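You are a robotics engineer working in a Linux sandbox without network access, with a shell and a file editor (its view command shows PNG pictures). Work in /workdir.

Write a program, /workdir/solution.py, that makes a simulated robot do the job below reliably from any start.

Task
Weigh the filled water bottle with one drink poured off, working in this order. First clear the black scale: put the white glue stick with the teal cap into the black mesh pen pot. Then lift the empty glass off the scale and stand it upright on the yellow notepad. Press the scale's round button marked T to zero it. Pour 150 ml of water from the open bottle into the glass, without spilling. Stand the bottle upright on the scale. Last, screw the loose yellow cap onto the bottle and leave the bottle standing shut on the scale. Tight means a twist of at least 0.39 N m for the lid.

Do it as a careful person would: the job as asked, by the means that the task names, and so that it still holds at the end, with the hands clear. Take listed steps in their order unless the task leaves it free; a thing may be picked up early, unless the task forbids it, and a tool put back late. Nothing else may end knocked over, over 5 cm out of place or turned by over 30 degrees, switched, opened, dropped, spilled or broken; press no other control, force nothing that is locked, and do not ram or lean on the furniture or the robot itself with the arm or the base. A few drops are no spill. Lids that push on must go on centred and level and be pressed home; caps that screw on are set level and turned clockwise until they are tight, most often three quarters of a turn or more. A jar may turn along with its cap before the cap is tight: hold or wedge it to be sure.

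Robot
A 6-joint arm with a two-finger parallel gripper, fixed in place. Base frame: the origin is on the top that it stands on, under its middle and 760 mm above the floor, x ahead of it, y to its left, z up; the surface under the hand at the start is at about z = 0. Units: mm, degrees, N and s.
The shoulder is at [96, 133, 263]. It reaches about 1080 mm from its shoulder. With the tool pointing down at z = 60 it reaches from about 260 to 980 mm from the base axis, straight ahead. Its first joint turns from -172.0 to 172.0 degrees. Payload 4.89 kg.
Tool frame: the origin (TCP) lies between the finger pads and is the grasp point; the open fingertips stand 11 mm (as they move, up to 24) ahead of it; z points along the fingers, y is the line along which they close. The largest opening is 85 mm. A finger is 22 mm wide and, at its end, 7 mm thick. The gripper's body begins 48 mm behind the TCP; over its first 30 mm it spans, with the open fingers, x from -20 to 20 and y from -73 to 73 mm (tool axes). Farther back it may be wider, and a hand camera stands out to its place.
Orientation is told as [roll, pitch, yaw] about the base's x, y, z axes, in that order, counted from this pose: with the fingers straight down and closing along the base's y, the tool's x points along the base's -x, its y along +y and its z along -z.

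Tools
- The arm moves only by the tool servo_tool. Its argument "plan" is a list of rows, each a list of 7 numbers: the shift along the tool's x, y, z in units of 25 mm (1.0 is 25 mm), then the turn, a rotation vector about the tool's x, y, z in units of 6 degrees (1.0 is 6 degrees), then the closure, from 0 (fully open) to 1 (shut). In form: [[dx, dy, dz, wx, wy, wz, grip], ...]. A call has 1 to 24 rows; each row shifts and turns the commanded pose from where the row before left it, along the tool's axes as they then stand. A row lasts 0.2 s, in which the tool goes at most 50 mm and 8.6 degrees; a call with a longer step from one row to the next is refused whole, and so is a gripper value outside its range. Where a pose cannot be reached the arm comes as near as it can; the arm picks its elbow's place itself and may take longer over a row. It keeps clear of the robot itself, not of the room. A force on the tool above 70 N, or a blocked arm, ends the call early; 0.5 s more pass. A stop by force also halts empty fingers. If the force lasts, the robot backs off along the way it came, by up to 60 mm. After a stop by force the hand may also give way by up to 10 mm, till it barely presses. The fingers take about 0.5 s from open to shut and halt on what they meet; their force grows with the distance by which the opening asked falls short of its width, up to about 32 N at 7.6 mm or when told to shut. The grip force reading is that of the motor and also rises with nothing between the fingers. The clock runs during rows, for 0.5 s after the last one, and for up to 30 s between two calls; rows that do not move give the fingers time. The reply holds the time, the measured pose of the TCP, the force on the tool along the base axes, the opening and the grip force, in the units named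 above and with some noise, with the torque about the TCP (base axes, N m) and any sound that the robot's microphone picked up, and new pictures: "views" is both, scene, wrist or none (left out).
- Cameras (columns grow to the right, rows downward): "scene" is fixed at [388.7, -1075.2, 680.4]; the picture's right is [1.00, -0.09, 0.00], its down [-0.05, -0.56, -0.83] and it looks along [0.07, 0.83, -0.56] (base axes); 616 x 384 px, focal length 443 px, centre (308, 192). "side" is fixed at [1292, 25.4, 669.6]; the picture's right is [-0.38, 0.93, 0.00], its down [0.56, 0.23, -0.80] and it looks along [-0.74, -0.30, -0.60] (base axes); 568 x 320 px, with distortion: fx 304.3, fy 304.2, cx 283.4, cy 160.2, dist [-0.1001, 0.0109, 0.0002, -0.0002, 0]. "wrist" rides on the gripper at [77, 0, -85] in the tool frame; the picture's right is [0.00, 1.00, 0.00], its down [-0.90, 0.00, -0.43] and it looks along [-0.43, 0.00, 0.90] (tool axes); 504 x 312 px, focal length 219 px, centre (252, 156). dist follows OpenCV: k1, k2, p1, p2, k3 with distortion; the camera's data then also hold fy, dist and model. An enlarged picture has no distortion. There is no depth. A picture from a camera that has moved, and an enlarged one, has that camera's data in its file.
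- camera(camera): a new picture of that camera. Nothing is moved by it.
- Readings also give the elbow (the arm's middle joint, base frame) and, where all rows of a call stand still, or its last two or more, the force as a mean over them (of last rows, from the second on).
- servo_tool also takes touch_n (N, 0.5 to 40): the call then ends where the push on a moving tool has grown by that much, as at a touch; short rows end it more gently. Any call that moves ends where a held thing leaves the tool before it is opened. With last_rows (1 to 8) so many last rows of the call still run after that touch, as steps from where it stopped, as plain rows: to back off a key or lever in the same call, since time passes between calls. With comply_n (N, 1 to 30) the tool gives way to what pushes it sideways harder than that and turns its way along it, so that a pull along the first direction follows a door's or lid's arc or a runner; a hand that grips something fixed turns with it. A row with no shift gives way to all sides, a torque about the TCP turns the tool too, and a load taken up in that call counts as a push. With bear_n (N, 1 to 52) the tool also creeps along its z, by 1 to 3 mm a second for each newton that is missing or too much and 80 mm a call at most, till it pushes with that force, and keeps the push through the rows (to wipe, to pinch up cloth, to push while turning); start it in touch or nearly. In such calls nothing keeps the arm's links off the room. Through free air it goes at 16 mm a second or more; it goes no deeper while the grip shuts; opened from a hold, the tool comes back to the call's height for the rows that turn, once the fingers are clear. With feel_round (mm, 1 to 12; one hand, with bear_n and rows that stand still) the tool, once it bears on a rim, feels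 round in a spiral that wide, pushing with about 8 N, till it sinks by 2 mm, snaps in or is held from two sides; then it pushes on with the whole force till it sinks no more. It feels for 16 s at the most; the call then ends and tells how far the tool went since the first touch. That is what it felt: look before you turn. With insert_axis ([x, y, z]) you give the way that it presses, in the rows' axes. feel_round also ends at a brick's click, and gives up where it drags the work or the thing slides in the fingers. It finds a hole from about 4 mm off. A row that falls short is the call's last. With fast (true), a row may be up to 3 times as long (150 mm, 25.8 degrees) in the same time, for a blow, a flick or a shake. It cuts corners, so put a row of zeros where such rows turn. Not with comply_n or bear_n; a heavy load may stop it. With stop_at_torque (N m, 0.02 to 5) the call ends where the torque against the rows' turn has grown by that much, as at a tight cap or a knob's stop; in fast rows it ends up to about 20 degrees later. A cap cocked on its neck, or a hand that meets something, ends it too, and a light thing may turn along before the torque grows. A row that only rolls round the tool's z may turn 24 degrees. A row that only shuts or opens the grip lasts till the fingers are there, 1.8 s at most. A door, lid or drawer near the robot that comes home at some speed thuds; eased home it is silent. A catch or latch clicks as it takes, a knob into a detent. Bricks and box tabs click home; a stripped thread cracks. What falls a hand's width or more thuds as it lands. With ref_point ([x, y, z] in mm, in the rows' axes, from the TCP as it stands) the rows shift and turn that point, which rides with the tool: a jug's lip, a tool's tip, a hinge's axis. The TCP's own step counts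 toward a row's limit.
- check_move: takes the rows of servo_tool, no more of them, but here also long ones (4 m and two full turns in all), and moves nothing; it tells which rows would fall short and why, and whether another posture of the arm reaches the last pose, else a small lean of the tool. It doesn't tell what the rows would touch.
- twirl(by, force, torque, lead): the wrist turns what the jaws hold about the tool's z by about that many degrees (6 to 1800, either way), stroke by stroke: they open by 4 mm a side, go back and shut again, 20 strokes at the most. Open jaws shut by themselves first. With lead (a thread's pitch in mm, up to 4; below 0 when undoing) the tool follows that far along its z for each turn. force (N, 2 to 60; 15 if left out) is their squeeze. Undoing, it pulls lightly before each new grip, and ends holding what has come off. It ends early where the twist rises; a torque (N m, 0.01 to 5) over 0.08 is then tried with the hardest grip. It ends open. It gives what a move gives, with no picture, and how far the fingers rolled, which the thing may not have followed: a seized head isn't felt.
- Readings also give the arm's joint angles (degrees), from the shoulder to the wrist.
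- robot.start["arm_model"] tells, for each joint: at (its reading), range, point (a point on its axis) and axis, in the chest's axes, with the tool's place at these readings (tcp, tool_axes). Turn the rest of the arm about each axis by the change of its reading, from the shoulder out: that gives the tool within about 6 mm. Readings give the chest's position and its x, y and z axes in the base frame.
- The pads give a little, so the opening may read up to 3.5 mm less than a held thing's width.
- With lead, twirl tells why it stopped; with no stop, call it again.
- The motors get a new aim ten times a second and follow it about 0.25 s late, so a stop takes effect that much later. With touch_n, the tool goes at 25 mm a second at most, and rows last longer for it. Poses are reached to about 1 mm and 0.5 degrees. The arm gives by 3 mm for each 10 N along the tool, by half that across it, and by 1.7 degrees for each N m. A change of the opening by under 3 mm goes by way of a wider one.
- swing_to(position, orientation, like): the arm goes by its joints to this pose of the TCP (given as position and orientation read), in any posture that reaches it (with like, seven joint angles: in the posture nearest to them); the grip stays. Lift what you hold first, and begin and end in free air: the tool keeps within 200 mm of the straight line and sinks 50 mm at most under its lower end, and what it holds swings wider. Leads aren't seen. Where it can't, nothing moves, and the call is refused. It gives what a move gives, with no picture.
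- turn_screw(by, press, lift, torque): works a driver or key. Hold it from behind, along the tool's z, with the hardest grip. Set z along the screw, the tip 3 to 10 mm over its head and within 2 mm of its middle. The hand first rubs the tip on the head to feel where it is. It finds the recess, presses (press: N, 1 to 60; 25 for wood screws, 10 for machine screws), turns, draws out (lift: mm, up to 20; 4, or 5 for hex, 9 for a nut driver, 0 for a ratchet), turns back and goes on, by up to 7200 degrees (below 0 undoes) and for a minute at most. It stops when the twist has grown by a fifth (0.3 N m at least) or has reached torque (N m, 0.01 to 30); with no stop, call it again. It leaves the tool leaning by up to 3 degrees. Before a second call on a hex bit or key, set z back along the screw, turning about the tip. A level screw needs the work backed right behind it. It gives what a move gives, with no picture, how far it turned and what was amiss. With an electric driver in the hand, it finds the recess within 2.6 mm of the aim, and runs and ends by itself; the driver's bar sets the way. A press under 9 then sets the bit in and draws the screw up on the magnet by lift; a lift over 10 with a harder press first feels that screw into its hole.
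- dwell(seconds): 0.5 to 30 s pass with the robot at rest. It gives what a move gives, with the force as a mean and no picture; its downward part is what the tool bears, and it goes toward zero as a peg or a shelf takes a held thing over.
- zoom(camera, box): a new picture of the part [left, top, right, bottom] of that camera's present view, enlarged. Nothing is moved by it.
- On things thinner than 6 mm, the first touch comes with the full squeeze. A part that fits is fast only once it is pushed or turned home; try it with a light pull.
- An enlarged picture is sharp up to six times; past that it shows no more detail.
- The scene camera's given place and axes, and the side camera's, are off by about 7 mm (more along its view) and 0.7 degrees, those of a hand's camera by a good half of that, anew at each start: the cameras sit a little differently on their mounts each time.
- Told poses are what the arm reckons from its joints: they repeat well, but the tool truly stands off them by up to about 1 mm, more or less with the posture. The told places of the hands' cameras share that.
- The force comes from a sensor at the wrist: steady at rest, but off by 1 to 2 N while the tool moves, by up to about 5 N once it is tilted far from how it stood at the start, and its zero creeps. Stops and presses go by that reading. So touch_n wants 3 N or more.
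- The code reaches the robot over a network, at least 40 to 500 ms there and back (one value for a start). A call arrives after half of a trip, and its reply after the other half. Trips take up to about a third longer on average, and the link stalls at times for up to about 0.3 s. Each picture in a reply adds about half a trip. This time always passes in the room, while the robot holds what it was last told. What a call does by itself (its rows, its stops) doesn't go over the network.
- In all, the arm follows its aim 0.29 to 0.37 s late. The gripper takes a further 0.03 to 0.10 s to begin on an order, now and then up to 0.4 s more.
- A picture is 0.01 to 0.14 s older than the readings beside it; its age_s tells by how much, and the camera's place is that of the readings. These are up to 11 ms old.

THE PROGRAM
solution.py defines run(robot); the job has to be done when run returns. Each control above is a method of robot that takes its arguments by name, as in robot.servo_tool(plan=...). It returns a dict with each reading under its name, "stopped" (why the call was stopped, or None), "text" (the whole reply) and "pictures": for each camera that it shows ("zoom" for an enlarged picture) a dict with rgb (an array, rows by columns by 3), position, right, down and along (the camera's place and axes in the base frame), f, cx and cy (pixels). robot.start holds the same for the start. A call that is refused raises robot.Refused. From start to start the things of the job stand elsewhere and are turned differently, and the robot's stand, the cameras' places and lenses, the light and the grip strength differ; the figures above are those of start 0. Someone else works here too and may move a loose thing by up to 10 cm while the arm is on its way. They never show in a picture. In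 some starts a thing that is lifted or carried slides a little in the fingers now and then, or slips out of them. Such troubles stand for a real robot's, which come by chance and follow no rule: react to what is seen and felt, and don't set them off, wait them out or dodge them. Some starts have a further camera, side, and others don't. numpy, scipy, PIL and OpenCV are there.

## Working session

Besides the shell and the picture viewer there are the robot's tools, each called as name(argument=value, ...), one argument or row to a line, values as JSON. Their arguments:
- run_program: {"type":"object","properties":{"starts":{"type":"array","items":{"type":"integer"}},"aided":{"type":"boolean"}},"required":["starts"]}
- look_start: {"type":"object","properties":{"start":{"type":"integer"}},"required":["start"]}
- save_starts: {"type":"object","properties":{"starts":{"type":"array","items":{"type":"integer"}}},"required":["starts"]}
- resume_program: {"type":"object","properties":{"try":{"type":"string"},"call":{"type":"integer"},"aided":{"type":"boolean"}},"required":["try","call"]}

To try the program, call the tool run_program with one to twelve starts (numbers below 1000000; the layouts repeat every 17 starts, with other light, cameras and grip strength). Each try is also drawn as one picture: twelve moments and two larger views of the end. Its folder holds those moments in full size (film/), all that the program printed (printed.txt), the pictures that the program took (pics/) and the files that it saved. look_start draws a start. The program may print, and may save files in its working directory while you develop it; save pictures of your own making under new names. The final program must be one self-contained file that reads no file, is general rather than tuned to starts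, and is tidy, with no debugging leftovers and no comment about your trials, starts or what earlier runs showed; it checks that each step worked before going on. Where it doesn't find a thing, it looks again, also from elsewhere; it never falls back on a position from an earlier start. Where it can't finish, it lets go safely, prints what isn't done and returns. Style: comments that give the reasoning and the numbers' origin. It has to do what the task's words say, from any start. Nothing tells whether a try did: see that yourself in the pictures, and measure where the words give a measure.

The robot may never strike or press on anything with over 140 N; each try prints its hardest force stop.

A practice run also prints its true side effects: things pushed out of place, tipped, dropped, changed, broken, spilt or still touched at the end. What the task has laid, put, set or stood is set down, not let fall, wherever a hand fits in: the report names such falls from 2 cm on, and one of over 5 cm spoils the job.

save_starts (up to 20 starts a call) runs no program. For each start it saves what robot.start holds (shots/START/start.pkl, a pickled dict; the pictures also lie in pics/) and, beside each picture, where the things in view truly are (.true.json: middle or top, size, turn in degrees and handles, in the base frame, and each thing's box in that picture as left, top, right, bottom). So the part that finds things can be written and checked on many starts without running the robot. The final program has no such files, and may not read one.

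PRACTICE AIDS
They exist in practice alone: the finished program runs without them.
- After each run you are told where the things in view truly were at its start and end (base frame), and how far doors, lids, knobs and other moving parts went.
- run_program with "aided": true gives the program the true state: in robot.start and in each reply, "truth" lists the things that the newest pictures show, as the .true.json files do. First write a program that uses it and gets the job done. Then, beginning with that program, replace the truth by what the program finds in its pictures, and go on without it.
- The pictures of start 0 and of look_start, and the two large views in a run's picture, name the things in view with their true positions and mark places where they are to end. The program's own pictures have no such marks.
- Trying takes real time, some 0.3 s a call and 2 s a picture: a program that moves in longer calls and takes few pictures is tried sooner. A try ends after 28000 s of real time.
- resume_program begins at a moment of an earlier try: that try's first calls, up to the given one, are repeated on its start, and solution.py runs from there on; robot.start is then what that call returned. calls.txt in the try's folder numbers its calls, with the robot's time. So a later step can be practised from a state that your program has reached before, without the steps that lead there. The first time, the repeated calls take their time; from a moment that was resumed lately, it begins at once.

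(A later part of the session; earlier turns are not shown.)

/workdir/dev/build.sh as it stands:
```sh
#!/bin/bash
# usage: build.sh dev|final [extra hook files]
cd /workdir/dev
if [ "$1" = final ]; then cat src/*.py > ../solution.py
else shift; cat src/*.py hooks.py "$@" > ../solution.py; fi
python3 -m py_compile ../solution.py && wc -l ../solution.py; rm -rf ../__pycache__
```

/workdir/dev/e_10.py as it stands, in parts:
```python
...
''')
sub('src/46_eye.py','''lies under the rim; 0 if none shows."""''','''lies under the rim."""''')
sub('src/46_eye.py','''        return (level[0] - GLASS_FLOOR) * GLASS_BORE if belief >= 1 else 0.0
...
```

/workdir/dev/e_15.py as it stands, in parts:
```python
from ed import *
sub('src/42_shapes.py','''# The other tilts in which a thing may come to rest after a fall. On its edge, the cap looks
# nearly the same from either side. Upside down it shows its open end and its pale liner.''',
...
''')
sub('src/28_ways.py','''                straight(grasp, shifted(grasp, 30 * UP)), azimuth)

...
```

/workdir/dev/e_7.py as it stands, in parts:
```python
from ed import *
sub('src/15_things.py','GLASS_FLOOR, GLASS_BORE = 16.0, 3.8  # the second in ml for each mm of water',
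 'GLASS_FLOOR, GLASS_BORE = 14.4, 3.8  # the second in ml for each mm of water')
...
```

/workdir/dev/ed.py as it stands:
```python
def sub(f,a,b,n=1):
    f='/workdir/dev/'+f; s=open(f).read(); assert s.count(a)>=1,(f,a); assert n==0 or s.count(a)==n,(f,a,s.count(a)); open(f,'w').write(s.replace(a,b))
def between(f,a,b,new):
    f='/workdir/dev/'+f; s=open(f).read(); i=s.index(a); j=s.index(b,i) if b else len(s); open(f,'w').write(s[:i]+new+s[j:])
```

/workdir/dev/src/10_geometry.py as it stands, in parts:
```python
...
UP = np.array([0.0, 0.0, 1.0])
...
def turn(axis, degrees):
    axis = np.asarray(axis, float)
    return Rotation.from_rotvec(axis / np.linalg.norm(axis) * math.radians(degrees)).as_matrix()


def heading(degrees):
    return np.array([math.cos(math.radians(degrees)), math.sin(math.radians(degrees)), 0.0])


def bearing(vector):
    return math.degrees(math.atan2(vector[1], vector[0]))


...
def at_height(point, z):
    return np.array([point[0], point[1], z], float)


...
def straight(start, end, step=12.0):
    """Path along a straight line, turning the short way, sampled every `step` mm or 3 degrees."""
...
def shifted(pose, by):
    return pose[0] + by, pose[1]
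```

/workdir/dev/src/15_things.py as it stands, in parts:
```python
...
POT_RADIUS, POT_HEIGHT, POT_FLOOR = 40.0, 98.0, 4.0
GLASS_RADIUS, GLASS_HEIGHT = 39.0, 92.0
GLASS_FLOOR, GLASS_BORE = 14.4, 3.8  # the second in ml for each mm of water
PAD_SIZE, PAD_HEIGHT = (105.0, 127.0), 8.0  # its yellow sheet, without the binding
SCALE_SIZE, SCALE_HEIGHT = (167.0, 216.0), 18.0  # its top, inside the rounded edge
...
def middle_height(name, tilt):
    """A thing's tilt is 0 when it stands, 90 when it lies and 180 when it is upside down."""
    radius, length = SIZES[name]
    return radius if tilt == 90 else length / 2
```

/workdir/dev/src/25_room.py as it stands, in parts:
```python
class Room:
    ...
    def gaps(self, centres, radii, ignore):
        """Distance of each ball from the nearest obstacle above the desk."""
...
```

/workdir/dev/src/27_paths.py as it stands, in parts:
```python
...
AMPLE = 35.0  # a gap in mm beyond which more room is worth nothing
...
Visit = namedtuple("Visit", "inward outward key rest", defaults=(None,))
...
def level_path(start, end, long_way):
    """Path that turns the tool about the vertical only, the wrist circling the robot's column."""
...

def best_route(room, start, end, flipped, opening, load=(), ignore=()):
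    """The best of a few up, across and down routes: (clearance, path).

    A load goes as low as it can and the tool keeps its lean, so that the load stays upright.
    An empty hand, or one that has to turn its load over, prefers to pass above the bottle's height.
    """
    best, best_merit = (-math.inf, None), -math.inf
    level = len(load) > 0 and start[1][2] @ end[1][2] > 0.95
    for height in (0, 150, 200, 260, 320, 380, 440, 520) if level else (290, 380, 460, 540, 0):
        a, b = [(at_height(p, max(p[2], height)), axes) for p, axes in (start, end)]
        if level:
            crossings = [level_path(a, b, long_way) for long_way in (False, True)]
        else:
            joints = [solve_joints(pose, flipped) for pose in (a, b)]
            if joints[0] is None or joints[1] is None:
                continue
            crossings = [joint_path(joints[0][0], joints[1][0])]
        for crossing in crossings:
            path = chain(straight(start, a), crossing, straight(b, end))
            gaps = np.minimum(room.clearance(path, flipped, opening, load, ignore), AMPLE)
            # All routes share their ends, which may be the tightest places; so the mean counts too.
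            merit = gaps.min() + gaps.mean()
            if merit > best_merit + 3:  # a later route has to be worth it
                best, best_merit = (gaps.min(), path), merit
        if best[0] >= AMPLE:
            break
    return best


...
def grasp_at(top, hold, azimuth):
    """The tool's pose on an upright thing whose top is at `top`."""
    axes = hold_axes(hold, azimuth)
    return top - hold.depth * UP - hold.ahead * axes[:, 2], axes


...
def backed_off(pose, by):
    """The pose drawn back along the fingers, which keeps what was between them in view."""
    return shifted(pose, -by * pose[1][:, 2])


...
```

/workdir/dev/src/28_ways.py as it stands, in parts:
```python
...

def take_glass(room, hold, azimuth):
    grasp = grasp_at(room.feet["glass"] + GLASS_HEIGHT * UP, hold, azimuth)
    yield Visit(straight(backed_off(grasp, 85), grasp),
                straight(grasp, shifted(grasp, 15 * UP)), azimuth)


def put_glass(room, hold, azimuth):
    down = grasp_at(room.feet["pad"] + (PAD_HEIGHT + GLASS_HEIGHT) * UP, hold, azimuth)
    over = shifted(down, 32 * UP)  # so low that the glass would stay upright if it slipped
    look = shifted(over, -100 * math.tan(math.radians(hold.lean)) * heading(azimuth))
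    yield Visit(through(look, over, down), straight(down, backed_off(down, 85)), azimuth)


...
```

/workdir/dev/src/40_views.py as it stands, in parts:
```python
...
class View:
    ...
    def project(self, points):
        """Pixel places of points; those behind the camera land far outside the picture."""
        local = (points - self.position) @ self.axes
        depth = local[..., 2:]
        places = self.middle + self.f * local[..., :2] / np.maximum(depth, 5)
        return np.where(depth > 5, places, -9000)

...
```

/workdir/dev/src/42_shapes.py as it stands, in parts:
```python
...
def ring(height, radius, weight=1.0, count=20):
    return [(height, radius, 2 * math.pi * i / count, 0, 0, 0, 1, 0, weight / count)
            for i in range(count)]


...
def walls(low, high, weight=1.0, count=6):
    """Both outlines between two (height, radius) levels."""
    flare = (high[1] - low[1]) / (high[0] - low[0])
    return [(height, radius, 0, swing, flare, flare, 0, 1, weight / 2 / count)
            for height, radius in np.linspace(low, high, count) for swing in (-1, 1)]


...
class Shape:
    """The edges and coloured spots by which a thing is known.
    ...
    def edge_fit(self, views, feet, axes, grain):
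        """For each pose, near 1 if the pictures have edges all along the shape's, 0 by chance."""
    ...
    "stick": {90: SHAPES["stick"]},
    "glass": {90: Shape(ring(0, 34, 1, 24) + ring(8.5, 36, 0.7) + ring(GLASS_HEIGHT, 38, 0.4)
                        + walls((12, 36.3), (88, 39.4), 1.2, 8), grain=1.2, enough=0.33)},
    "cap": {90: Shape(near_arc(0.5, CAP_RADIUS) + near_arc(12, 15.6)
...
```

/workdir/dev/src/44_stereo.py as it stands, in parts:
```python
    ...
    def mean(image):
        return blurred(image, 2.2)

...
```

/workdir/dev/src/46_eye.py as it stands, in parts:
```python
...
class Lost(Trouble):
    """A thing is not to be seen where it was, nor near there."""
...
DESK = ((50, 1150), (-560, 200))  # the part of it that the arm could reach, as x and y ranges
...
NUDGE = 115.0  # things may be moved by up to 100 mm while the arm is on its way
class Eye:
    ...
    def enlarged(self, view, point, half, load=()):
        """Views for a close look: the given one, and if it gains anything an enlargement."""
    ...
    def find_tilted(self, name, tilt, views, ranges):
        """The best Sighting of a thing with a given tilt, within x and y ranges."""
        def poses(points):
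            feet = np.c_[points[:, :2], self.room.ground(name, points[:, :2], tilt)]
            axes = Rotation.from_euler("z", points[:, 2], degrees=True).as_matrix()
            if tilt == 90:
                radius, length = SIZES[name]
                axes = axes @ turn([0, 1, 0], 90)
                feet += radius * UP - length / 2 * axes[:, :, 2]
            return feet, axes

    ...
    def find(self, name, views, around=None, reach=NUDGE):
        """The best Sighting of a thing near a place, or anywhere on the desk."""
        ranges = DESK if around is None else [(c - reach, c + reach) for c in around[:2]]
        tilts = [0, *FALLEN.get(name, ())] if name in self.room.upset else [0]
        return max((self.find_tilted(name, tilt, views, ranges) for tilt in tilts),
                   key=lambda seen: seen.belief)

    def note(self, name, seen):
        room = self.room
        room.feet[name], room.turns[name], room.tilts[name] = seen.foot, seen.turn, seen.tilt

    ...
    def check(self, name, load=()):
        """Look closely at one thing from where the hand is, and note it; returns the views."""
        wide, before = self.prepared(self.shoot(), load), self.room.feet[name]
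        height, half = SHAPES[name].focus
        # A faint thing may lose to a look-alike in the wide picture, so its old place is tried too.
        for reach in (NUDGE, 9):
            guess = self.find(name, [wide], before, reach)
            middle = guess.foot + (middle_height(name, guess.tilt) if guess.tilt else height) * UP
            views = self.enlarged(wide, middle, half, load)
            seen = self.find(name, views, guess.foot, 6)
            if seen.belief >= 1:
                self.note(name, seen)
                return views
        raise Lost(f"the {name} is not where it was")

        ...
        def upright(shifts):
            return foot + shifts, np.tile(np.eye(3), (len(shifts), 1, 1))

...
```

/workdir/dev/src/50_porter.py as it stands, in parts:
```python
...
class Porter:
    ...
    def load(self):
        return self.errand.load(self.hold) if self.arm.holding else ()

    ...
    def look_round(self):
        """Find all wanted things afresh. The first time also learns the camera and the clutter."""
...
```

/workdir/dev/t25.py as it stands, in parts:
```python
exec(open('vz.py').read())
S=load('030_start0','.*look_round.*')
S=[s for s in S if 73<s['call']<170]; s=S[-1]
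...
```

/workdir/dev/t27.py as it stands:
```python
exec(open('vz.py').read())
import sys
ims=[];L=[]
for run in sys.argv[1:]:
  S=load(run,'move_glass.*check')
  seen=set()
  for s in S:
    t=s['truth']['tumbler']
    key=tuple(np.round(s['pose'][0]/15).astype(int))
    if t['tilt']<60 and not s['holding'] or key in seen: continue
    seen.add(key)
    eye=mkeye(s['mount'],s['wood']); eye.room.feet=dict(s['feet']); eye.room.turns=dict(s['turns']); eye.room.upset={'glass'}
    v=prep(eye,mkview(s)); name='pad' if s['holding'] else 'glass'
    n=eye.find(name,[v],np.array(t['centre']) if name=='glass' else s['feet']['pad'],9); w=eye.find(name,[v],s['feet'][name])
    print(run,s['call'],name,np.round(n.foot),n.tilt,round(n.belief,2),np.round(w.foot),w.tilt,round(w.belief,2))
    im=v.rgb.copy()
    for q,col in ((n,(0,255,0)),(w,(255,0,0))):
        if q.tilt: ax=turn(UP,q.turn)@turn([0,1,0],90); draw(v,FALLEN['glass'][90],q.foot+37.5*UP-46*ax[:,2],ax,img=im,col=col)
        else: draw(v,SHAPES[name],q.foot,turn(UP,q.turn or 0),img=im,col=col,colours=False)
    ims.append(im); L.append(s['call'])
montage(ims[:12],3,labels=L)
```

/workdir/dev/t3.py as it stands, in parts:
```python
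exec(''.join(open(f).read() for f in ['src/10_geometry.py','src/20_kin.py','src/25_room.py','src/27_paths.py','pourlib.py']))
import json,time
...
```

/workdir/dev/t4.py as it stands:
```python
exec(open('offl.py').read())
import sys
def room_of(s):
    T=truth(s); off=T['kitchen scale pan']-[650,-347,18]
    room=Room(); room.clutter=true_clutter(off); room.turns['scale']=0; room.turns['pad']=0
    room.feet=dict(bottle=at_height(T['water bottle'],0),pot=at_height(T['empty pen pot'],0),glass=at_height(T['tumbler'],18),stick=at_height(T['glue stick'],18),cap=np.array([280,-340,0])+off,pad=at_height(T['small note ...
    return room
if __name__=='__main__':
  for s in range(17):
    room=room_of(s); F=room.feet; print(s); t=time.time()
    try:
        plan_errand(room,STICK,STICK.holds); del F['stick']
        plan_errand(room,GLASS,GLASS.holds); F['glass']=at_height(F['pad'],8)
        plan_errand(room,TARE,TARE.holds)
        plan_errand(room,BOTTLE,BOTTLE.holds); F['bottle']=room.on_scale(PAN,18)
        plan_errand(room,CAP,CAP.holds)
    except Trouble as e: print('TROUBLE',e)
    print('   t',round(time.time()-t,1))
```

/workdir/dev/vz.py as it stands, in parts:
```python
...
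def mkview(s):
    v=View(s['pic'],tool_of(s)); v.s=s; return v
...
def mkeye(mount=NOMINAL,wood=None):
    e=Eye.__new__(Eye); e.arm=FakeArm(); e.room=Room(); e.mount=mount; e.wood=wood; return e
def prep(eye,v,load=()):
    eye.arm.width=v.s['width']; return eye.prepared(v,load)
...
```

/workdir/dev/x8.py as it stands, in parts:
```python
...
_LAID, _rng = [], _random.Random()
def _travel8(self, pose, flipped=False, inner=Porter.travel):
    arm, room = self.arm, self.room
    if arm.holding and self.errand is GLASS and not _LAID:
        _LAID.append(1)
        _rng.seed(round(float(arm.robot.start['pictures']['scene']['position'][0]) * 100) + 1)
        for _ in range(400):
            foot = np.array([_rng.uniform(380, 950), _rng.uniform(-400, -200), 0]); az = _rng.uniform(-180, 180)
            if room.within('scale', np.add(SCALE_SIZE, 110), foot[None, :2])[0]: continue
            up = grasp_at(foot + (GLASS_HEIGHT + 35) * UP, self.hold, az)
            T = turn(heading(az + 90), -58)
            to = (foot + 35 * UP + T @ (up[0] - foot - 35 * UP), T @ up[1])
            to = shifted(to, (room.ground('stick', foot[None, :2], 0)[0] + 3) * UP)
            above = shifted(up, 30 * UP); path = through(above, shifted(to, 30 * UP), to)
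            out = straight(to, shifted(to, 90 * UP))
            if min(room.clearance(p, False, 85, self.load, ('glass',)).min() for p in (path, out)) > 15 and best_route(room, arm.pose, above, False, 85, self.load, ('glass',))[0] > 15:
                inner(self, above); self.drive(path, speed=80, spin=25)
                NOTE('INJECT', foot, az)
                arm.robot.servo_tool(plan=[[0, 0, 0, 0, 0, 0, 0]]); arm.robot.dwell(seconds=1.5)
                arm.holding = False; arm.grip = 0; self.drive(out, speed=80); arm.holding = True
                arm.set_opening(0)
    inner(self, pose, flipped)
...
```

View /workdir/v/m.png

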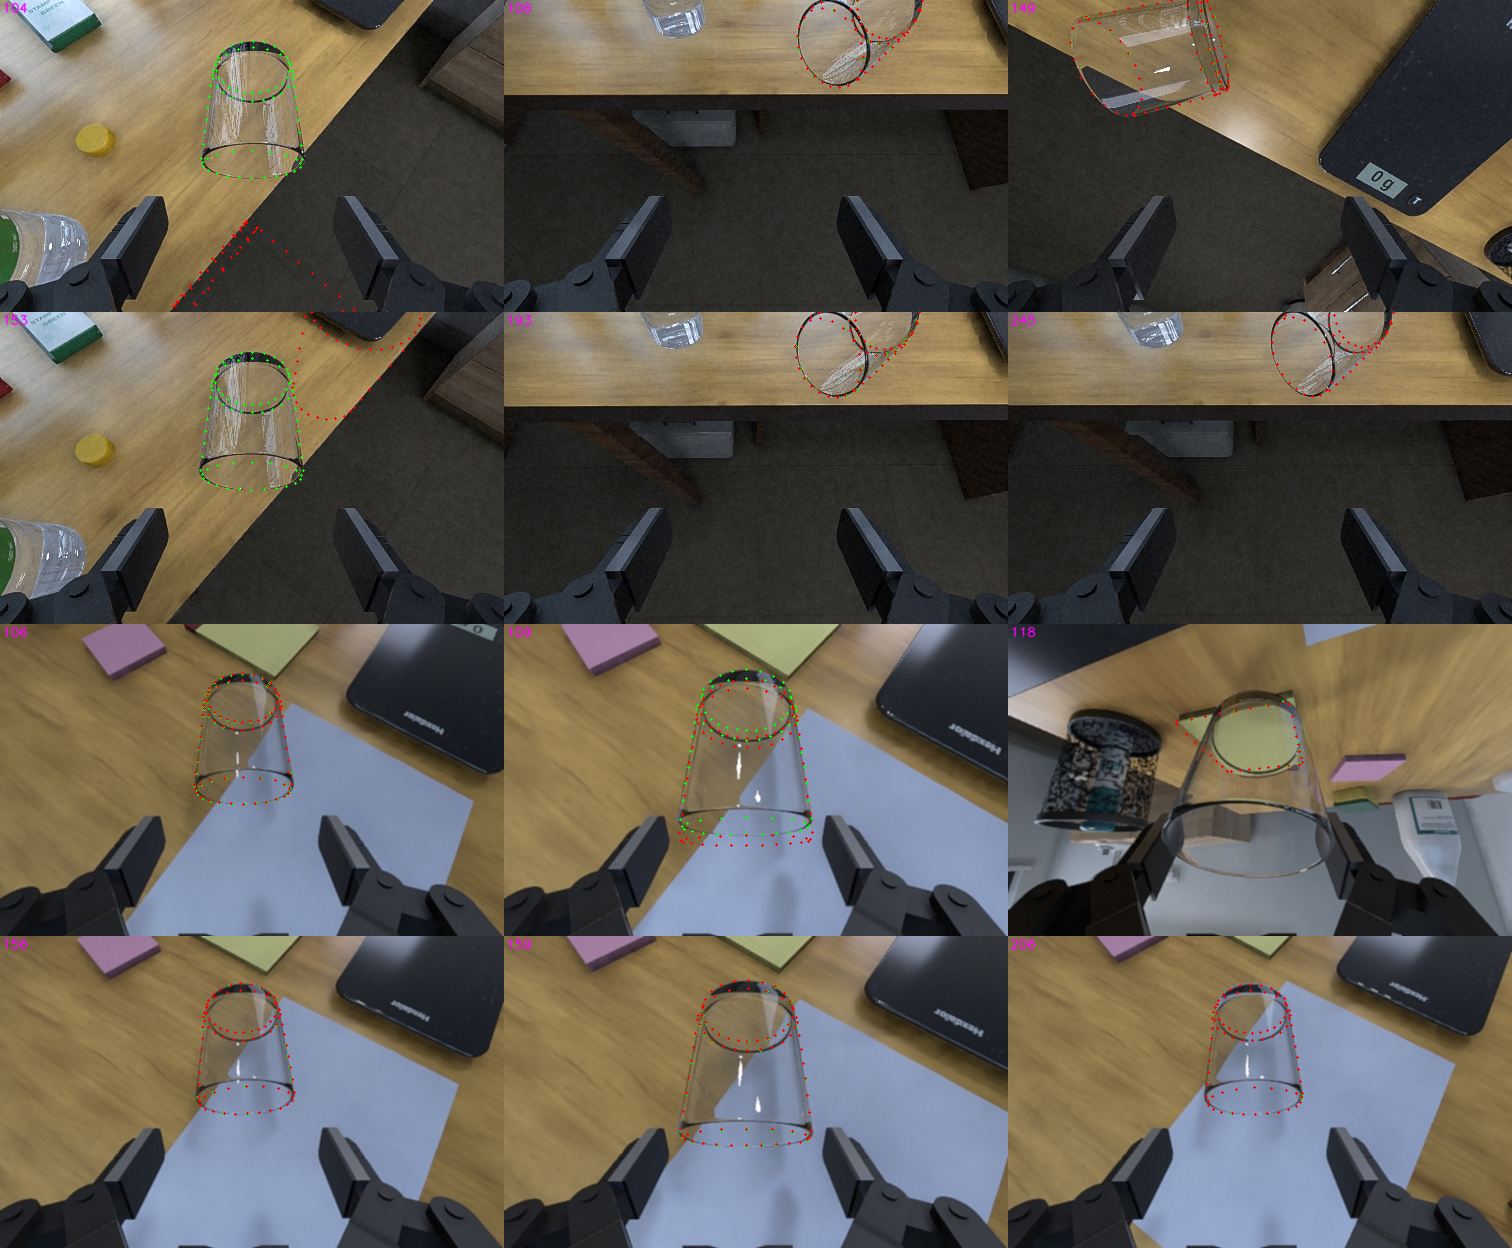

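```bash
cd /workdir/dev; cat > t28.py <<'E'
exec(open('vz.py').read())
G=[]
for run in ['030_start0','031_start0','031_start11']:
  S=load(run,'move_glass.*check.*|look_round.*')
  groups={}
  for s in S:
    t=s['truth']['tumbler']
    if t['tilt']<60 or s['holding'] or s['wood'] is None: continue
    key=tuple(t['centre'][:2]); pk=(tuple(np.round(s['pose'][0]/15).astype(int)),s['zoom'])
    groups.setdefault(key,{}).setdefault(pk,s)
  for key,g in groups.items():
    s=list(g.values())[-1]; eye=mkeye(s['mount'],s['wood']); eye.room.feet=dict(s['feet']); eye.room.turns=dict(s['turns']); eye.room.turns['glass']=None
    V=[prep(eye,mkview(x)) for x in g.values()]
    sv=[v for v in V if 'look_round' in v.s['tag']]
    if len(sv)<8: continue
    seen=eye.find_tilted('glass',90,sv,[(key[0]-6,key[0]+6),(key[1]-6,key[1]+6)])
    cl=[v for v in V if 'check' in v.s['tag'] and abs(v.project(np.array([*key,37.]))[1]-v.middle[1])<.7*v.middle[1]]
    print(run,key,len(sv),len(cl),seen); G.append((key,seen.turn,sv,cl))
def pose(key,tn,slope=2.7):
    ax=turn(UP,tn)@turn([0,1,0],90-slope); return (np.array([key[0],key[1],37.6])-46*ax[:,2])[None],ax[None]
for kind in (2,3):
  def m(marks): return np.mean([Shape(marks).edge_fit(g[kind],*pose(g[0],g[1]),1.2)[0] for g in G if g[kind]])
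  print('h\\r',*['%5d'%r for r in range(30,42)])
  for h in list(range(-2,16,2))+list(range(88,96,2)): print('%3d'%h,*['%5.2f'%m(ring(h,r,1,32)) for r in range(30,42)])
  for h in range(6,96,16): print('w%2d'%h,*['%5.2f'%m(walls((h-4,r-.2),(h+4,r+.2),1,4)) for r in range(30,42)])
E
python3 t28.py
```

```text
030_start0 (876.0, -363.0) 12 0 Sighting(foot=array([ 875.18 , -363.392,    0.   ]), turn=np.float64(3.114), tilt=90, belief=np.float64(1.3946614716284174))
031_start0 (389.0, -447.0) 11 5 Sighting(foot=array([ 388. , -447.7,    0. ]), turn=np.float64(221.52599999999998), tilt=90, belief=np.float64(1.200613225567461))
031_start11 (784.0, -142.0) 11 4 Sighting(foot=array([ 783.892, -143.   ,    0.   ]), turn=np.float64(124.38600000000001), tilt=90, belief=np.float64(1.049313609447072))
031_start11 (766.0, -126.0) 11 4 Sighting(foot=array([ 765.7, -126.7,    0. ]), turn=np.float64(123.15), tilt=90, belief=np.float64(1.0078669543285514))
031_start11 (745.0, -108.0) 11 4 Sighting(foot=array([ 745.  , -108.52,    0.  ]), turn=np.float64(123.63600000000001), tilt=90, belief=np.float64(1.0865232902765254))
h\r    30    31    32    33    34    35    36    37    38    39    40    41
 -2  0.27  0.29  0.29  0.30  0.29  0.28  0.25  0.22  0.19  0.17  0.15  0.13
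  0  0.30  0.32  0.33  0.34  0.34  0.32  0.30  0.27  0.24  0.21  0.18  0.16
  2  0.31  0.31  0.31  0.30  0.30  0.30  0.29  0.27  0.25  0.23  0.20  0.18
  4  0.29  0.29  0.28  0.27  0.26  0.25  0.24  0.24  0.22  0.21  0.19  0.18
  6  0.27  0.27  0.26  0.26  0.25  0.25  0.24  0.23  0.21  0.20  0.18  0.17
  8  0.24  0.25  0.25  0.26  0.26  0.26  0.25  0.24  0.22  0.20  0.18  0.17
 10  0.23  0.23  0.23  0.24  0.24  0.24  0.24  0.22  0.21  0.18  0.17  0.15
 12  0.20  0.20  0.20  0.20  0.20  0.20  0.19  0.18  0.16  0.14  0.12  0.10
 14  0.17  0.17  0.16  0.15  0.15  0.14  0.12  0.11  0.09  0.07  0.06  0.05
 88 -0.01 -0.01 -0.01 -0.01 -0.01 -0.01 -0.01 -0.00  0.00  0.01  0.01  0.01
 90  0.02  0.02  0.03  0.03  0.04  0.04  0.05  0.06  0.07  0.07  0.08  0.07
 92  0.04  0.05  0.06  0.07  0.09  0.10  0.11  0.12  0.13  0.14  0.13  0.12
 94  0.06  0.07  0.08  0.10  0.11  0.13  0.14  0.15  0.15  0.15  0.14  0.13
w 6 -0.06  0.00  0.07  0.16  0.27  0.36  0.41  0.40  0.35  0.28  0.20  0.14
w22  0.13  0.15  0.18  0.23  0.31  0.41  0.48  0.51  0.48  0.42  0.33  0.24
w38  0.32  0.33  0.33  0.33  0.36  0.43  0.52  0.59  0.61  0.57  0.48  0.37
w54  0.33  0.35  0.37  0.38  0.38  0.41  0.48  0.57  0.64  0.65  0.60  0.50
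w70  0.29  0.33  0.36  0.37  0.38  0.38  0.41  0.48  0.58  0.65  0.66  0.60
w86  0.20  0.23  0.25  0.26  0.26  0.27  0.27  0.31  0.36  0.44  0.51  0.53
h\r    30    31    32    33    34    35    36    37    38    39    40    41
 -2  0.14  0.20  0.26  0.26  0.21  0.15  0.12  0.10  0.09  0.10  0.10  0.11
  0  0.14  0.17  0.23  0.31  0.35  0.30  0.22  0.17  0.16  0.16  0.18  0.20
  2  0.19  0.19  0.20  0.25  0.35  0.43  0.40  0.34  0.28  0.26  0.26  0.26
  4  0.25  0.24  0.24  0.26  0.34  0.43  0.52  0.52  0.44  0.34  0.28  0.24
  6  0.33  0.38  0.41  0.42  0.44  0.46  0.48  0.50  0.48  0.40  0.31  0.23
  8  0.41  0.53  0.56  0.55  0.52  0.48  0.43  0.40  0.40  0.38  0.32  0.23
 10  0.44  0.53  0.55  0.53  0.53  0.52  0.45  0.35  0.26  0.21  0.20  0.19
 12  0.41  0.45  0.49  0.49  0.46  0.42  0.37  0.30  0.21  0.13  0.09  0.10
 14  0.39  0.37  0.34  0.31  0.28  0.26  0.25  0.24  0.20  0.15  0.09  0.04
 88  0.13  0.14  0.15  0.15  0.15  0.14  0.13  0.13  0.12  0.11  0.10  0.09
 90  0.07  0.10  0.13  0.16  0.19  0.22  0.26  0.29  0.31  0.30  0.29  0.27
 92  0.02  0.04  0.07  0.10  0.16  0.23  0.29  0.33  0.36  0.38  0.39  0.36
 94  0.07  0.09  0.10  0.10  0.13  0.16  0.20  0.23  0.26  0.26  0.24  0.21
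w 6  0.27  0.31  0.27  0.33  0.51  0.58  0.45  0.26  0.10  0.01 -0.03 -0.03
w22  0.14  0.21  0.29  0.33  0.37  0.44  0.51  0.50  0.31  0.09 -0.01 -0.03
w38  0.19  0.31  0.48  0.55  0.43  0.37  0.51  0.73  0.68  0.33  0.07 -0.01
w54  0.20  0.31  0.40  0.46  0.47  0.45  0.42  0.55  0.71  0.65  0.38  0.13
w70  0.19  0.20  0.22  0.29  0.38  0.51  0.53  0.44  0.49  0.64  0.55  0.34
w86 -0.14 -0.17 -0.18 -0.17 -0.13 -0.05  0.07  0.18  0.30  0.34  0.36  0.31
```

```bash
cd /workdir/dev; cat > e_16.py <<'E'
from ed import *
sub('src/42_shapes.py','''    "glass": {90: Shape(ring(0, 34, 1, 24) + ring(8.5, 36, 0.7) + ring(GLASS_HEIGHT, 38, 0.4)
                        + walls((12, 36.3), (88, 39.4), 1.2, 8), grain=1.2, enough=0.33)},''',
'''    "glass": {90: Shape(ring(1.5, 35, 1, 24) + ring(9, 34, 1, 24) + ring(GLASS_HEIGHT, 39, 0.5)
                        + walls((12, 36.3), (84, 39.6), 1.5, 8), grain=1.2, enough=0.29)},''')
sub('src/15_things.py','''GLASS_RADIUS, GLASS_HEIGHT = 39.0, 92.0
''','''GLASS_RADIUS, GLASS_HEIGHT, GLASS_TAPER = 39.0, 92.0, 2.7  # the last in degrees
''')
sub('src/46_eye.py','''                axes = axes @ turn([0, 1, 0], 90)
''','''                axes = axes @ turn([0, 1, 0], 90 - (GLASS_TAPER if name == "glass" else 0))
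''')
between('src/46_eye.py','''        # A faint thing may lose to a look-alike''','''        raise Lost(f"the {name} is not where''','''        # Where a thing was seen before, less evidence will do than anywhere else. That keeps a faint
        # one from losing to a look-alike, such as the desk's edge.
        guesses = [(self.find(name, [wide], before, reach), least)
                   for reach, least in ((6, 0.75), (NUDGE, 1.0))]
        for guess, least in sorted(guesses, key=lambda pair: -pair[0].belief / pair[1]):
            middle = guess.foot + (middle_height(name, guess.tilt) if guess.tilt else height) * UP
            views = self.enlarged(wide, middle, half, load)
            seen = self.find(name, views, guess.foot, 6)
            if seen.belief >= least:
                self.note(name, seen)
                return views
''')
sub('src/28_ways.py','''    look = shifted(over, -100 * math.tan(math.radians(hold.lean)) * heading(azimuth))
''','''    look = shifted(over, math.tan(math.radians(hold.lean)) * (60 * UP - 100 * heading(azimuth)))
''')
E
python3 e_16.py; cat > t29.py <<'E'
exec(open('vz.py').read())
import sys,time
for run in sys.argv[1:]:
  S=load(run,'look_round.*'); S=[s for s in S if not s['zoom']]
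  # split in surveys
  cuts=[0]+[i for i in range(1,len(S)) if S[i]['call']-S[i-1]['call']>8 or np.linalg.norm(S[i]['pose'][0]-S[0]['pose'][0])<3]+[len(S)]
  done=set()
  allS=load(run,'move_glass.*check'); m=allS[0]
  for a,b in zip(cuts,cuts[1:]):
    s=S[b-1]; t=s['truth']['tumbler']
    if tuple(t['centre']) in done: continue
    done.add(tuple(t['centre']))
    eye=mkeye(m['mount'],m['wood']); eye.room.feet=dict(m['feet']); eye.room.turns=dict(m['turns']); eye.room.turns['glass']=None
    V=[prep(eye,mkview(x)) for x in S[a:b] if abs(x['pose'][1][2,2])>.9]
    out=[]
    for tilt,rg in ((0,150),(90,150),(0,None),(90,None)):
        t0=time.time(); q=eye.find_tilted('glass',tilt,V,DESK if rg is None else [(c-rg,c+rg) for c in t['centre'][:2]]) if rg or a==0 and run[-1] in '01' else None
        if q: out.append((tilt,np.round(q.foot[:2]-t['centre'][:2]).tolist(),q.turn and round(q.turn),round(float(q.belief),2),round(time.time()-t0)))
    print(run,len(V),t['centre'],t['tilt'],out,flush=True)
E
(timeout 560 python3 t29.py 030_start0 031_start0 031_start3 > a.out 2>&1 & timeout 560 python3 t29.py 031_start11 031_start5 031_start8 030_start15 030_start16 > b.out 2>&1; wait); cat a.out b.out
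```

```text
030_start0 11 [679.0, -415.0, 64.0] 0 [(0, [-1.0, 0.0], None, 1.71, 1), (90, [10.0, -7.0], 179, 0.79, 12), (0, [-1.0, 0.0], None, 1.71, 7), (90, [147.0, 588.0], -1, 1.25, 100)]
030_start0 11 [876.0, -363.0, 37.0] 87 [(0, [10.0, -150.0], None, 0.58, 1), (90, [-1.0, -0.0], 363, 1.55, 11)]
031_start0 11 [679.0, -415.0, 64.0] 0 [(0, [-1.0, 0.0], None, 1.69, 1), (90, [10.0, -7.0], 179, 0.81, 11), (0, [-1.0, 0.0], None, 1.69, 7), (90, [146.0, 587.0], -1, 1.28, 108)]
031_start0 11 [389.0, -447.0, 38.0] 87 [(0, [0.0, 3.0], None, 0.45, 1), (90, [0.0, 0.0], 222, 1.27, 12)]
031_start3 11 [622.0, -353.0, 64.0] 0 [(0, [-2.0, 0.0], None, 1.91, 1), (90, [-17.0, -76.0], -1, 0.78, 12)]
031_start11 11 [619.0, -396.0, 64.0] 0 [(0, [-2.0, -0.0], None, 1.86, 1), (90, [-12.0, 85.0], 358, 0.92, 12), (0, [-1.0, -0.0], None, 1.86, 7), (90, [467.0, 437.0], 185, 1.28, 99)]
031_start11 11 [784.0, -142.0, 38.0] 87 [(0, [60.0, -144.0], None, 0.43, 1), (90, [0.0, -1.0], 125, 1.25, 11)]
031_start11 11 [766.0, -126.0, 38.0] 87 [(0, [49.0, 143.0], None, 0.47, 1), (90, [-1.0, 0.0], 124, 1.23, 12)]
031_start11 11 [745.0, -108.0, 37.0] 87 [(0, [71.0, 127.0], None, 0.47, 1), (90, [0.0, -0.0], 124, 1.28, 11)]
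031_start11 11 [926.0, -318.0, 54.0] 0 [(0, [0.0, 0.0], None, 1.56, 1), (90, [-81.0, 13.0], -6, 1.06, 11)]
031_start5 11 [624.0, -254.0, 64.0] 0 [(0, [-0.0, 0.0], None, 1.72, 1), (90, [146.0, 119.0], 5, 0.85, 11)]
031_start8 11 [629.0, -328.0, 64.0] 0 [(0, [-1.0, 1.0], None, 1.9, 1), (90, [-20.0, 121.0], 1, 0.8, 12)]
030_start15 11 [681.0, -388.0, 64.0] 0 [(0, [-1.0, 2.0], None, 1.65, 1), (90, [110.0, -144.0], 183, 0.95, 13)]
030_start15 11 [876.0, -145.0, 54.0] 0 [(0, [-1.0, 1.0], None, 1.52, 1), (90, [110.0, -39.0], 70, 1.02, 13)]
030_start16 11 [593.0, -412.0, 64.0] 0 [(0, [-1.0, 2.0], None, 1.62, 1), (90, [114.0, -120.0], 183, 0.98, 13)]
```

```bash
cd /workdir/dev; python3 - <<'E'
from ed import *
sub('src/42_shapes.py','(84, 39.6), 1.5, 8), grain=1.2, enough=0.29)','(84, 39.6), 0.7, 8), grain=1.2, enough=0.255)')
E
(timeout 560 python3 t29.py 030_start0 031_start0 031_start3 > a.out 2>&1 & timeout 560 python3 t29.py 031_start11 031_start5 031_start8 030_start15 030_start16 > b.out 2>&1; wait); cat a.out b.out; python3 t27.py 031_start0 031_start11
```

```text
030_start0 11 [679.0, -415.0, 64.0] 0 [(0, [-1.0, 0.0], None, 1.71, 1), (90, [-27.0, -94.0], 269, 1.09, 13), (0, [-1.0, 0.0], None, 1.71, 8), (90, [463.0, 227.0], 107, 1.21, 111)]
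030_start0 11 [876.0, -363.0, 37.0] 87 [(0, [10.0, -150.0], None, 0.58, 1), (90, [-1.0, -1.0], 362, 1.6, 13)]
031_start0 11 [679.0, -415.0, 64.0] 0 [(0, [-1.0, 0.0], None, 1.69, 1), (90, [-28.0, -97.0], 263, 1.05, 13), (0, [-1.0, 0.0], None, 1.69, 8), (90, [463.0, 227.0], 107, 1.2, 115)]
031_start0 11 [389.0, -447.0, 38.0] 87 [(0, [0.0, 3.0], None, 0.45, 1), (90, [0.0, 0.0], 222, 1.29, 12)]
031_start3 11 [622.0, -353.0, 64.0] 0 [(0, [-2.0, 0.0], None, 1.91, 1), (90, [-2.0, 8.0], 92, 0.78, 12)]
031_start11 11 [619.0, -396.0, 64.0] 0 [(0, [-2.0, -0.0], None, 1.86, 1), (90, [36.0, -113.0], 268, 1.15, 13), (0, [-1.0, -0.0], None, 1.86, 8), (90, [467.0, 437.0], 185, 1.31, 113)]
031_start11 11 [784.0, -142.0, 38.0] 87 [(0, [60.0, -144.0], None, 0.43, 1), (90, [0.0, -1.0], 125, 1.25, 12)]
031_start11 11 [766.0, -126.0, 38.0] 87 [(0, [49.0, 143.0], None, 0.47, 1), (90, [-1.0, 0.0], 124, 1.16, 12)]
031_start11 11 [745.0, -108.0, 37.0] 87 [(0, [71.0, 127.0], None, 0.47, 1), (90, [0.0, -0.0], 124, 1.23, 12)]
031_start11 11 [926.0, -318.0, 54.0] 0 [(0, [0.0, 0.0], None, 1.56, 1), (90, [-81.0, 13.0], 354, 1.11, 12)]
031_start5 11 [624.0, -254.0, 64.0] 0 [(0, [-0.0, 0.0], None, 1.72, 1), (90, [-27.0, -124.0], 89, 1.03, 13)]
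031_start8 11 [629.0, -328.0, 64.0] 0 [(0, [-1.0, 1.0], None, 1.9, 1), (90, [-21.0, 121.0], 1, 0.85, 13)]
030_start15 11 [681.0, -388.0, 64.0] 0 [(0, [-1.0, 2.0], None, 1.65, 1), (90, [-22.0, -119.0], 268, 1.19, 12)]
030_start15 11 [876.0, -145.0, 54.0] 0 [(0, [-1.0, 1.0], None, 1.52, 1), (90, [110.0, -39.0], 70, 1.06, 14)]
030_start16 11 [593.0, -412.0, 64.0] 0 [(0, [-1.0, 2.0], None, 1.62, 1), (90, [17.0, -95.0], 269, 1.17, 15)]
031_start0 104 glass [ 388. -447.    0.] 90 1.64 [ 312. -542.    0.] 90 0.95
031_start0 108 glass [ 387. -447.    0.] 90 1.75 [ 388. -447.    0.] 90 1.75
031_start0 149 glass [ 388. -446.    0.] 90 1.32 [ 413. -511.    0.] 90 1.43
031_start0 153 glass [ 388. -448.    0.] 90 1.71 [ 449. -543.    0.] 90 0.96
031_start0 193 glass [ 388. -447.    0.] 90 1.69 [ 388. -447.    0.] 90 1.69
031_start0 245 glass [ 387. -448.    0.] 90 1.81 [ 387. -448.    0.] 90 1.81
031_start11 106 glass [ 784. -142.    0.] 90 1.66 [ 784. -142.    0.] 90 1.66
031_start11 109 glass [ 784. -142.    0.] 90 1.78 [ 784. -142.    0.] 90 1.78
031_start11 118 pad [ 877. -311.    0.] 0 0.88 [ 877. -311.    0.] 0 0.88
031_start11 156 glass [ 765. -126.    0.] 90 1.74 [ 765. -126.    0.] 90 1.74
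031_start11 159 glass [ 765. -126.    0.] 90 1.81 [ 765. -126.    0.] 90 1.81
031_start11 206 glass [ 745. -108.    0.] 90 1.8 [ 745. -107.    0.] 90 1.8
031_start11 209 glass [ 744. -108.    0.] 90 1.9 [ 744. -108.    0.] 90 1.9
031_start11 266 pad [ 875. -304.    0.] 0 1.44 [ 875. -304.    0.] 0 1.44
```

```bash
cd /workdir/dev; python3 - <<'E'
from ed import *
sub('src/42_shapes.py','(84, 39.6), 0.7, 8), grain=1.2, enough=0.255)','(84, 39.6), 1.2, 8), grain=1.2, enough=0.28)')
sub('src/27_paths.py','''def best_route(''','''def bowed(path, by):
    """The path with its middle pushed aside, away from the desk's edge on the robot's right."""
    aside = heading(bearing(path[0][-1] - path[0][0]) + 90)
    bow = math.copysign(by, aside[1]) * np.sin(np.linspace(0, math.pi, len(path[0])))
    return path[0] + np.outer(bow, aside), path[1]


def best_route(''')
sub('src/27_paths.py','''    A load goes as low as it can and the tool keeps its lean, so that the load stays upright.
''','''    A load goes round things rather than over them, so that it would not fall far, and stays upright.
''')
sub('src/27_paths.py','''            crossings = [level_path(a, b, long_way) for long_way in (False, True)]
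''','''            crossings = [level_path(a, b, long_way) for long_way in (False, True)]
            crossings += [bowed(crossings[0], by) for by in (60, 120) if height == 0]
''')
sub('src/27_paths.py','''                best, best_merit = (gaps.min(), path), merit
        if best[0] >= AMPLE:
            break
    return best''','''                best, best_merit = (gaps.min(), path), merit
            if best[0] >= AMPLE:
                return best
    return best''')
E
timeout 550 python3 t4.py > t4.new5 2>&1; diff <(grep "#" t4.new4) <(grep "#" t4.new5); grep " t " t4.new4 | tr '\n' ' '; echo; grep " t " t4.new5 | tr '\n' ' '; grep "bottle\|cap" t4.new5 | cut -c1-150
```

```text
7c7
<    # glass (15, 14.0, 0) 0 0 0 [-50, 0] [87, 37] [(35, 118)]
---
>    # glass (15, 14.0, 0) 0 0 0 [-50, 0] [87, 37] [(35, 134)]
16,17c16,17
<    # stick (30, 10, 11.5) 0 0 0 [-80, -30] [32, 115] [(26, 260)]
<    # glass (15, 14.0, 0) 0 0 0 [-50, 0] [139, 37] [(35, 118)]
---
>    # stick (30, 10, 11.5) 0 0 0 [-80, -30] [32, 115] [(26, 234)]
>    # glass (15, 14.0, 0) 0 0 0 [-50, 0] [139, 37] [(35, 134)]
22c22
<    # glass (15, 14.0, 0) 0 0 0 [-40, 0] [139, 37] [(35, 118)]
---
>    # glass (15, 14.0, 0) 0 0 0 [-40, 0] [139, 37] [(35, 134)]
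27c27
<    # glass (15, 14.0, 0) 0 0 0 [40, 40] [41, 42] [(35, 118)]
---
>    # glass (15, 14.0, 0) 0 0 0 [40, 40] [41, 42] [(35, 134)]
32c32
<    # glass (15, 14.0, 0) 0 0 0 [-70, 0] [38, 37] [(35, 118)]
---
>    # glass (15, 14.0, 0) 0 0 0 [-70, 0] [38, 37] [(35, 134)]
37c37
<    # glass (15, 14.0, 0) 0 0 0 [-70, 0] [38, 37] [(35, 118)]
---
>    # glass (15, 14.0, 0) 0 0 0 [-70, 0] [38, 37] [(35, 134)]
42c42
<    # glass (15, 14.0, 0) 0 0 0 [-40, -30] [77, 59] [(35, 260)]
---
>    # glass (15, 14.0, 0) 0 0 0 [-40, -30] [77, 60] [(35, 134)]
44c44
<    # bottle (70, 95.0, 0) 1 1 0 [-70, (-10, -90), -10] [93, 42, 81] [(33, 260), (35, 260)]
---
>    # bottle (70, 95.0, 0) 1 1 0 [-80, (-20, -90), -60] [89, 53, 98] [(35, 188), (35, 206)]
47c47
<    # glass (15, 14.0, 0) 0 0 0 [110, 100] [35, 40] [(35, 118)]
---
>    # glass (15, 14.0, 0) 0 0 0 [110, 100] [35, 40] [(35, 134)]
52c52
<    # glass (15, 14.0, 0) 0 0 0 [-40, 20] [51, 41] [(35, 260)]
---
>    # glass (15, 14.0, 0) 0 0 0 [-50, 0] [50, 37] [(35, 134)]
54c54
<    # bottle (70, 95.0, 0) 1 1 0 [-80, (0, -90), -50] [12, 38, 70] [(28, 200), (35, 260)]
---
>    # bottle (70, 95.0, 0) 1 1 0 [-80, (0, -90), -50] [12, 38, 70] [(28, 200), (35, 206)]
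57c57
<    # glass (0, 14.0, 0) 0 0 0 [-50, -30] [79, 41] [(35, 260)]
---
>    # glass (0, 14.0, 0) 0 0 0 [-50, -30] [79, 41] [(35, 118)]
61,62c61,62
<    # stick (15, 10, 11.5) 0 0 0 [-10, -40] [36, 145] [(33, 260)]
<    # glass (15, 14.0, 0) 0 0 0 [-50, 0] [53, 37] [(35, 118)]
---
>    # stick (15, 10, 11.5) 0 0 0 [-10, -30] [36, 145] [(33, 260)]
>    # glass (15, 14.0, 0) 0 0 0 [-50, 0] [53, 37] [(35, 134)]
66,67c66,67
<    # stick (15, 10, 11.5) 0 0 0 [-60, -50] [47, 145] [(33, 260)]
<    # glass (15, 14.0, 0) 0 0 0 [-50, 0] [139, 37] [(35, 118)]
---
>    # stick (15, 10, 11.5) 0 0 0 [-40, -30] [41, 145] [(33, 260)]
>    # glass (15, 14.0, 0) 0 0 0 [-50, 0] [139, 37] [(35, 134)]
72c72
<    # glass (15, 14.0, 0) 0 0 0 [-50, 0] [50, 37] [(35, 118)]
---
>    # glass (15, 14.0, 0) 0 0 0 [-50, 0] [50, 37] [(35, 134)]
77c77
<    # glass (15, 14.0, 0) 0 0 0 [-20, 20] [62, 41] [(35, 260)]
---
>    # glass (15, 14.0, 0) 0 0 0 [-40, 0] [48, 37] [(35, 134)]
82c82
<    # glass (15, 14.0, 0) 0 0 0 [-30, 20] [42, 41] [(35, 260)]
---
>    # glass (15, 14.0, 0) 0 0 0 [-50, 0] [36, 37] [(35, 134)]
84c84
<    # bottle (70, 95.0, 0) 1 1 0 [-70, (0, -90), -50] [81, 38, 91] [(35, 188), (35, 260)]
---
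>    # bottle (70, 95.0, 0) 1 1 0 [-70, (0, -90), -50] [81, 38, 91] [(35, 188), (35, 206)]
   t 1.9    t 1.5    t 1.7    t 2.1    t 1.6    t 1.6    t 1.8    t 3.1    t 2.2    t 2.0    t 5.7    t 1.6    t 1.4    t 1.8    t 1.4    t 4.9    t 4.9 
   t 1.5    t 1.0    t 1.2    t 1.7    t 1.2    t 1.2    t 1.7    t 2.5    t 1.5    t 1.4    t 2.5    t 1.3    t 1.0    t 1.5    t 1.0    t 2.3    t 1.8    # bottle (70, 95.0, 0) 1 0 0 [80, (60, -90), 50] [42, 83, 111] [(35, 188), (35, 206)]
   # cap (0, 0, 0) 0 0 0 [20, 110] [58, 158] [(35, 320)]
   # bottle (70, 95.0, 0) 1 1 0 [-80, (-10, 90), -30] [37, 68, 91] [(35, 188), (35, 206)]
   # cap (0, 0, 0) 0 0 0 [20, 110] [58, 158] [(35, 320)]
   # bottle (70, 95.0, 0) 1 0 0 [70, (70, -90), 70] [42, 83, 111] [(35, 188), (35, 206)]
   # cap (0, 0, 0) 0 0 0 [20, 110] [40, 136] [(35, 320)]
   # bottle (70, 95.0, 0) 1 1 0 [-110, (-20, 90), -40] [53, 83, 87] [(35, 188), (35, 206)]
   # cap (0, 0, 0) 0 0 0 [20, 110] [58, 158] [(35, 320)]
   # bottle (70, 95.0, 0) 1 0 0 [100, (80, -90), 80] [38, 83, 111] [(35, 188), (35, 206)]
   # cap (0, 0, 0) 0 0 0 [30, 120] [62, 158] [(35, 320)]
   # bottle (70, 95.0, 0) 1 1 0 [-70, (-10, 90), -30] [36, 83, 86] [(35, 188), (35, 206)]
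   # cap (0, 0, 0) 0 0 0 [20, 110] [42, 130] [(35, 320)]
   # bottle (70, 95.0, 0) 1 1 0 [-80, (-40, 90), -60] [32, 47, 101] [(32, 188), (35, 206)]
   # cap (0, 0, 0) 0 0 0 [20, 110] [58, 158] [(35, 320)]
   # bottle (70, 95.0, 0) 1 1 0 [-80, (-20, 90), -40] [39, 52, 87] [(35, 188), (35, 206)]
   # cap (0, 0, 0) 0 0 0 [20, 110] [58, 158] [(35, 320)]
   # bottle (70, 95.0, 0) 1 1 0 [-80, (-20, -90), -60] [89, 53, 98] [(35, 188), (35, 206)]
   # cap (0, 0, 0) 0 0 0 [20, 110] [58, 158] [(35, 320)]
   # bottle (70, 95.0, 0) 1 0 0 [90, (90, -90), 90] [90, 83, 111] [(35, 188), (35, 206)]
   # cap (0, 0, 0) 0 0 0 [20, 110] [42, 130] [(35, 320)]
   # bottle (70, 95.0, 0) 1 1 0 [-80, (0, -90), -50] [12, 38, 70] [(28, 200), (35, 206)]
   # cap (0, 0, 0) 0 0 0 [20, 110] [42, 130] [(35, 320)]
   # bottle (70, 95.0, 0) 1 1 0 [-90, (-30, -90), -60] [77, 53, 101] [(35, 188), (35, 206)]
   # cap (0, 0, 0) 0 0 0 [20, 110] [58, 158] [(35, 320)]
   # bottle (70, 95.0, 0) 1 1 0 [-70, (-10, 90), -30] [78, 46, 91] [(35, 188), (35, 206)]
   # cap (0, 0, 0) 0 0 0 [20, 110] [58, 158] [(35, 320)]
   # bottle (70, 95.0, 0) 1 1 0 [-100, (-20, 90), -40] [74, 63, 87] [(35, 188), (35, 206)]
   # cap (0, 0, 0) 0 0 0 [20, 110] [58, 158] [(35, 320)]
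   # bottle (70, 95.0, 0) 1 1 0 [-70, (-10, 90), -30] [52, 83, 86] [(35, 188), (35, 206)]
   # cap (0, 0, 0) 0 0 0 [20, 110] [42, 130] [(35, 320)]
   # bottle (70, 95.0, 0) 1 1 0 [-80, (0, -90), -40] [30, 38, 85] [(35, 260), (35, 206)]
   # cap (0, 0, 0) 0 0 0 [20, 110] [58, 156] [(35, 320)]
   # bottle (70, 95.0, 0) 1 1 0 [-70, (0, -90), -50] [81, 38, 91] [(35, 188), (35, 206)]
   # cap (0, 0, 0) 0 0 0 [20, 110] [40, 136] [(35, 320)]
```

```bash
cd /workdir/dev; python3 - <<'E'
from ed import *
between('src/28_ways.py','def take_glass(','def put_glass(','''def take_glass(room, hold, azimuth):
    # It is carried just over the scale's height, so low that it would stay upright if it slipped.
    grasp, lifted = [grasp_at(at_height(room.feet["glass"], foot + GLASS_HEIGHT), hold, azimuth)
                     for foot in (room.feet["glass"][2], SCALE_HEIGHT + 15)]
    yield Visit(straight(backed_off(grasp, 85), grasp), straight(grasp, lifted), azimuth)


''')
sub('src/28_ways.py','''    over = shifted(down, 32 * UP)  # so low that the glass would stay upright if it slipped
''','''    over = shifted(down, 32 * UP)
    # A leaning hand has its camera low down, from where the pad would be seen edge on.
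''')
sub('x8.py','T = turn(heading(az + 90), -58)','T = turn(heading(az + 90), _rng.choice((-58, 58)))')
sub('x8.py','range(400)','range(1500)')
E
./build.sh dev x8.py
```

```text
2098 ../solution.py
```

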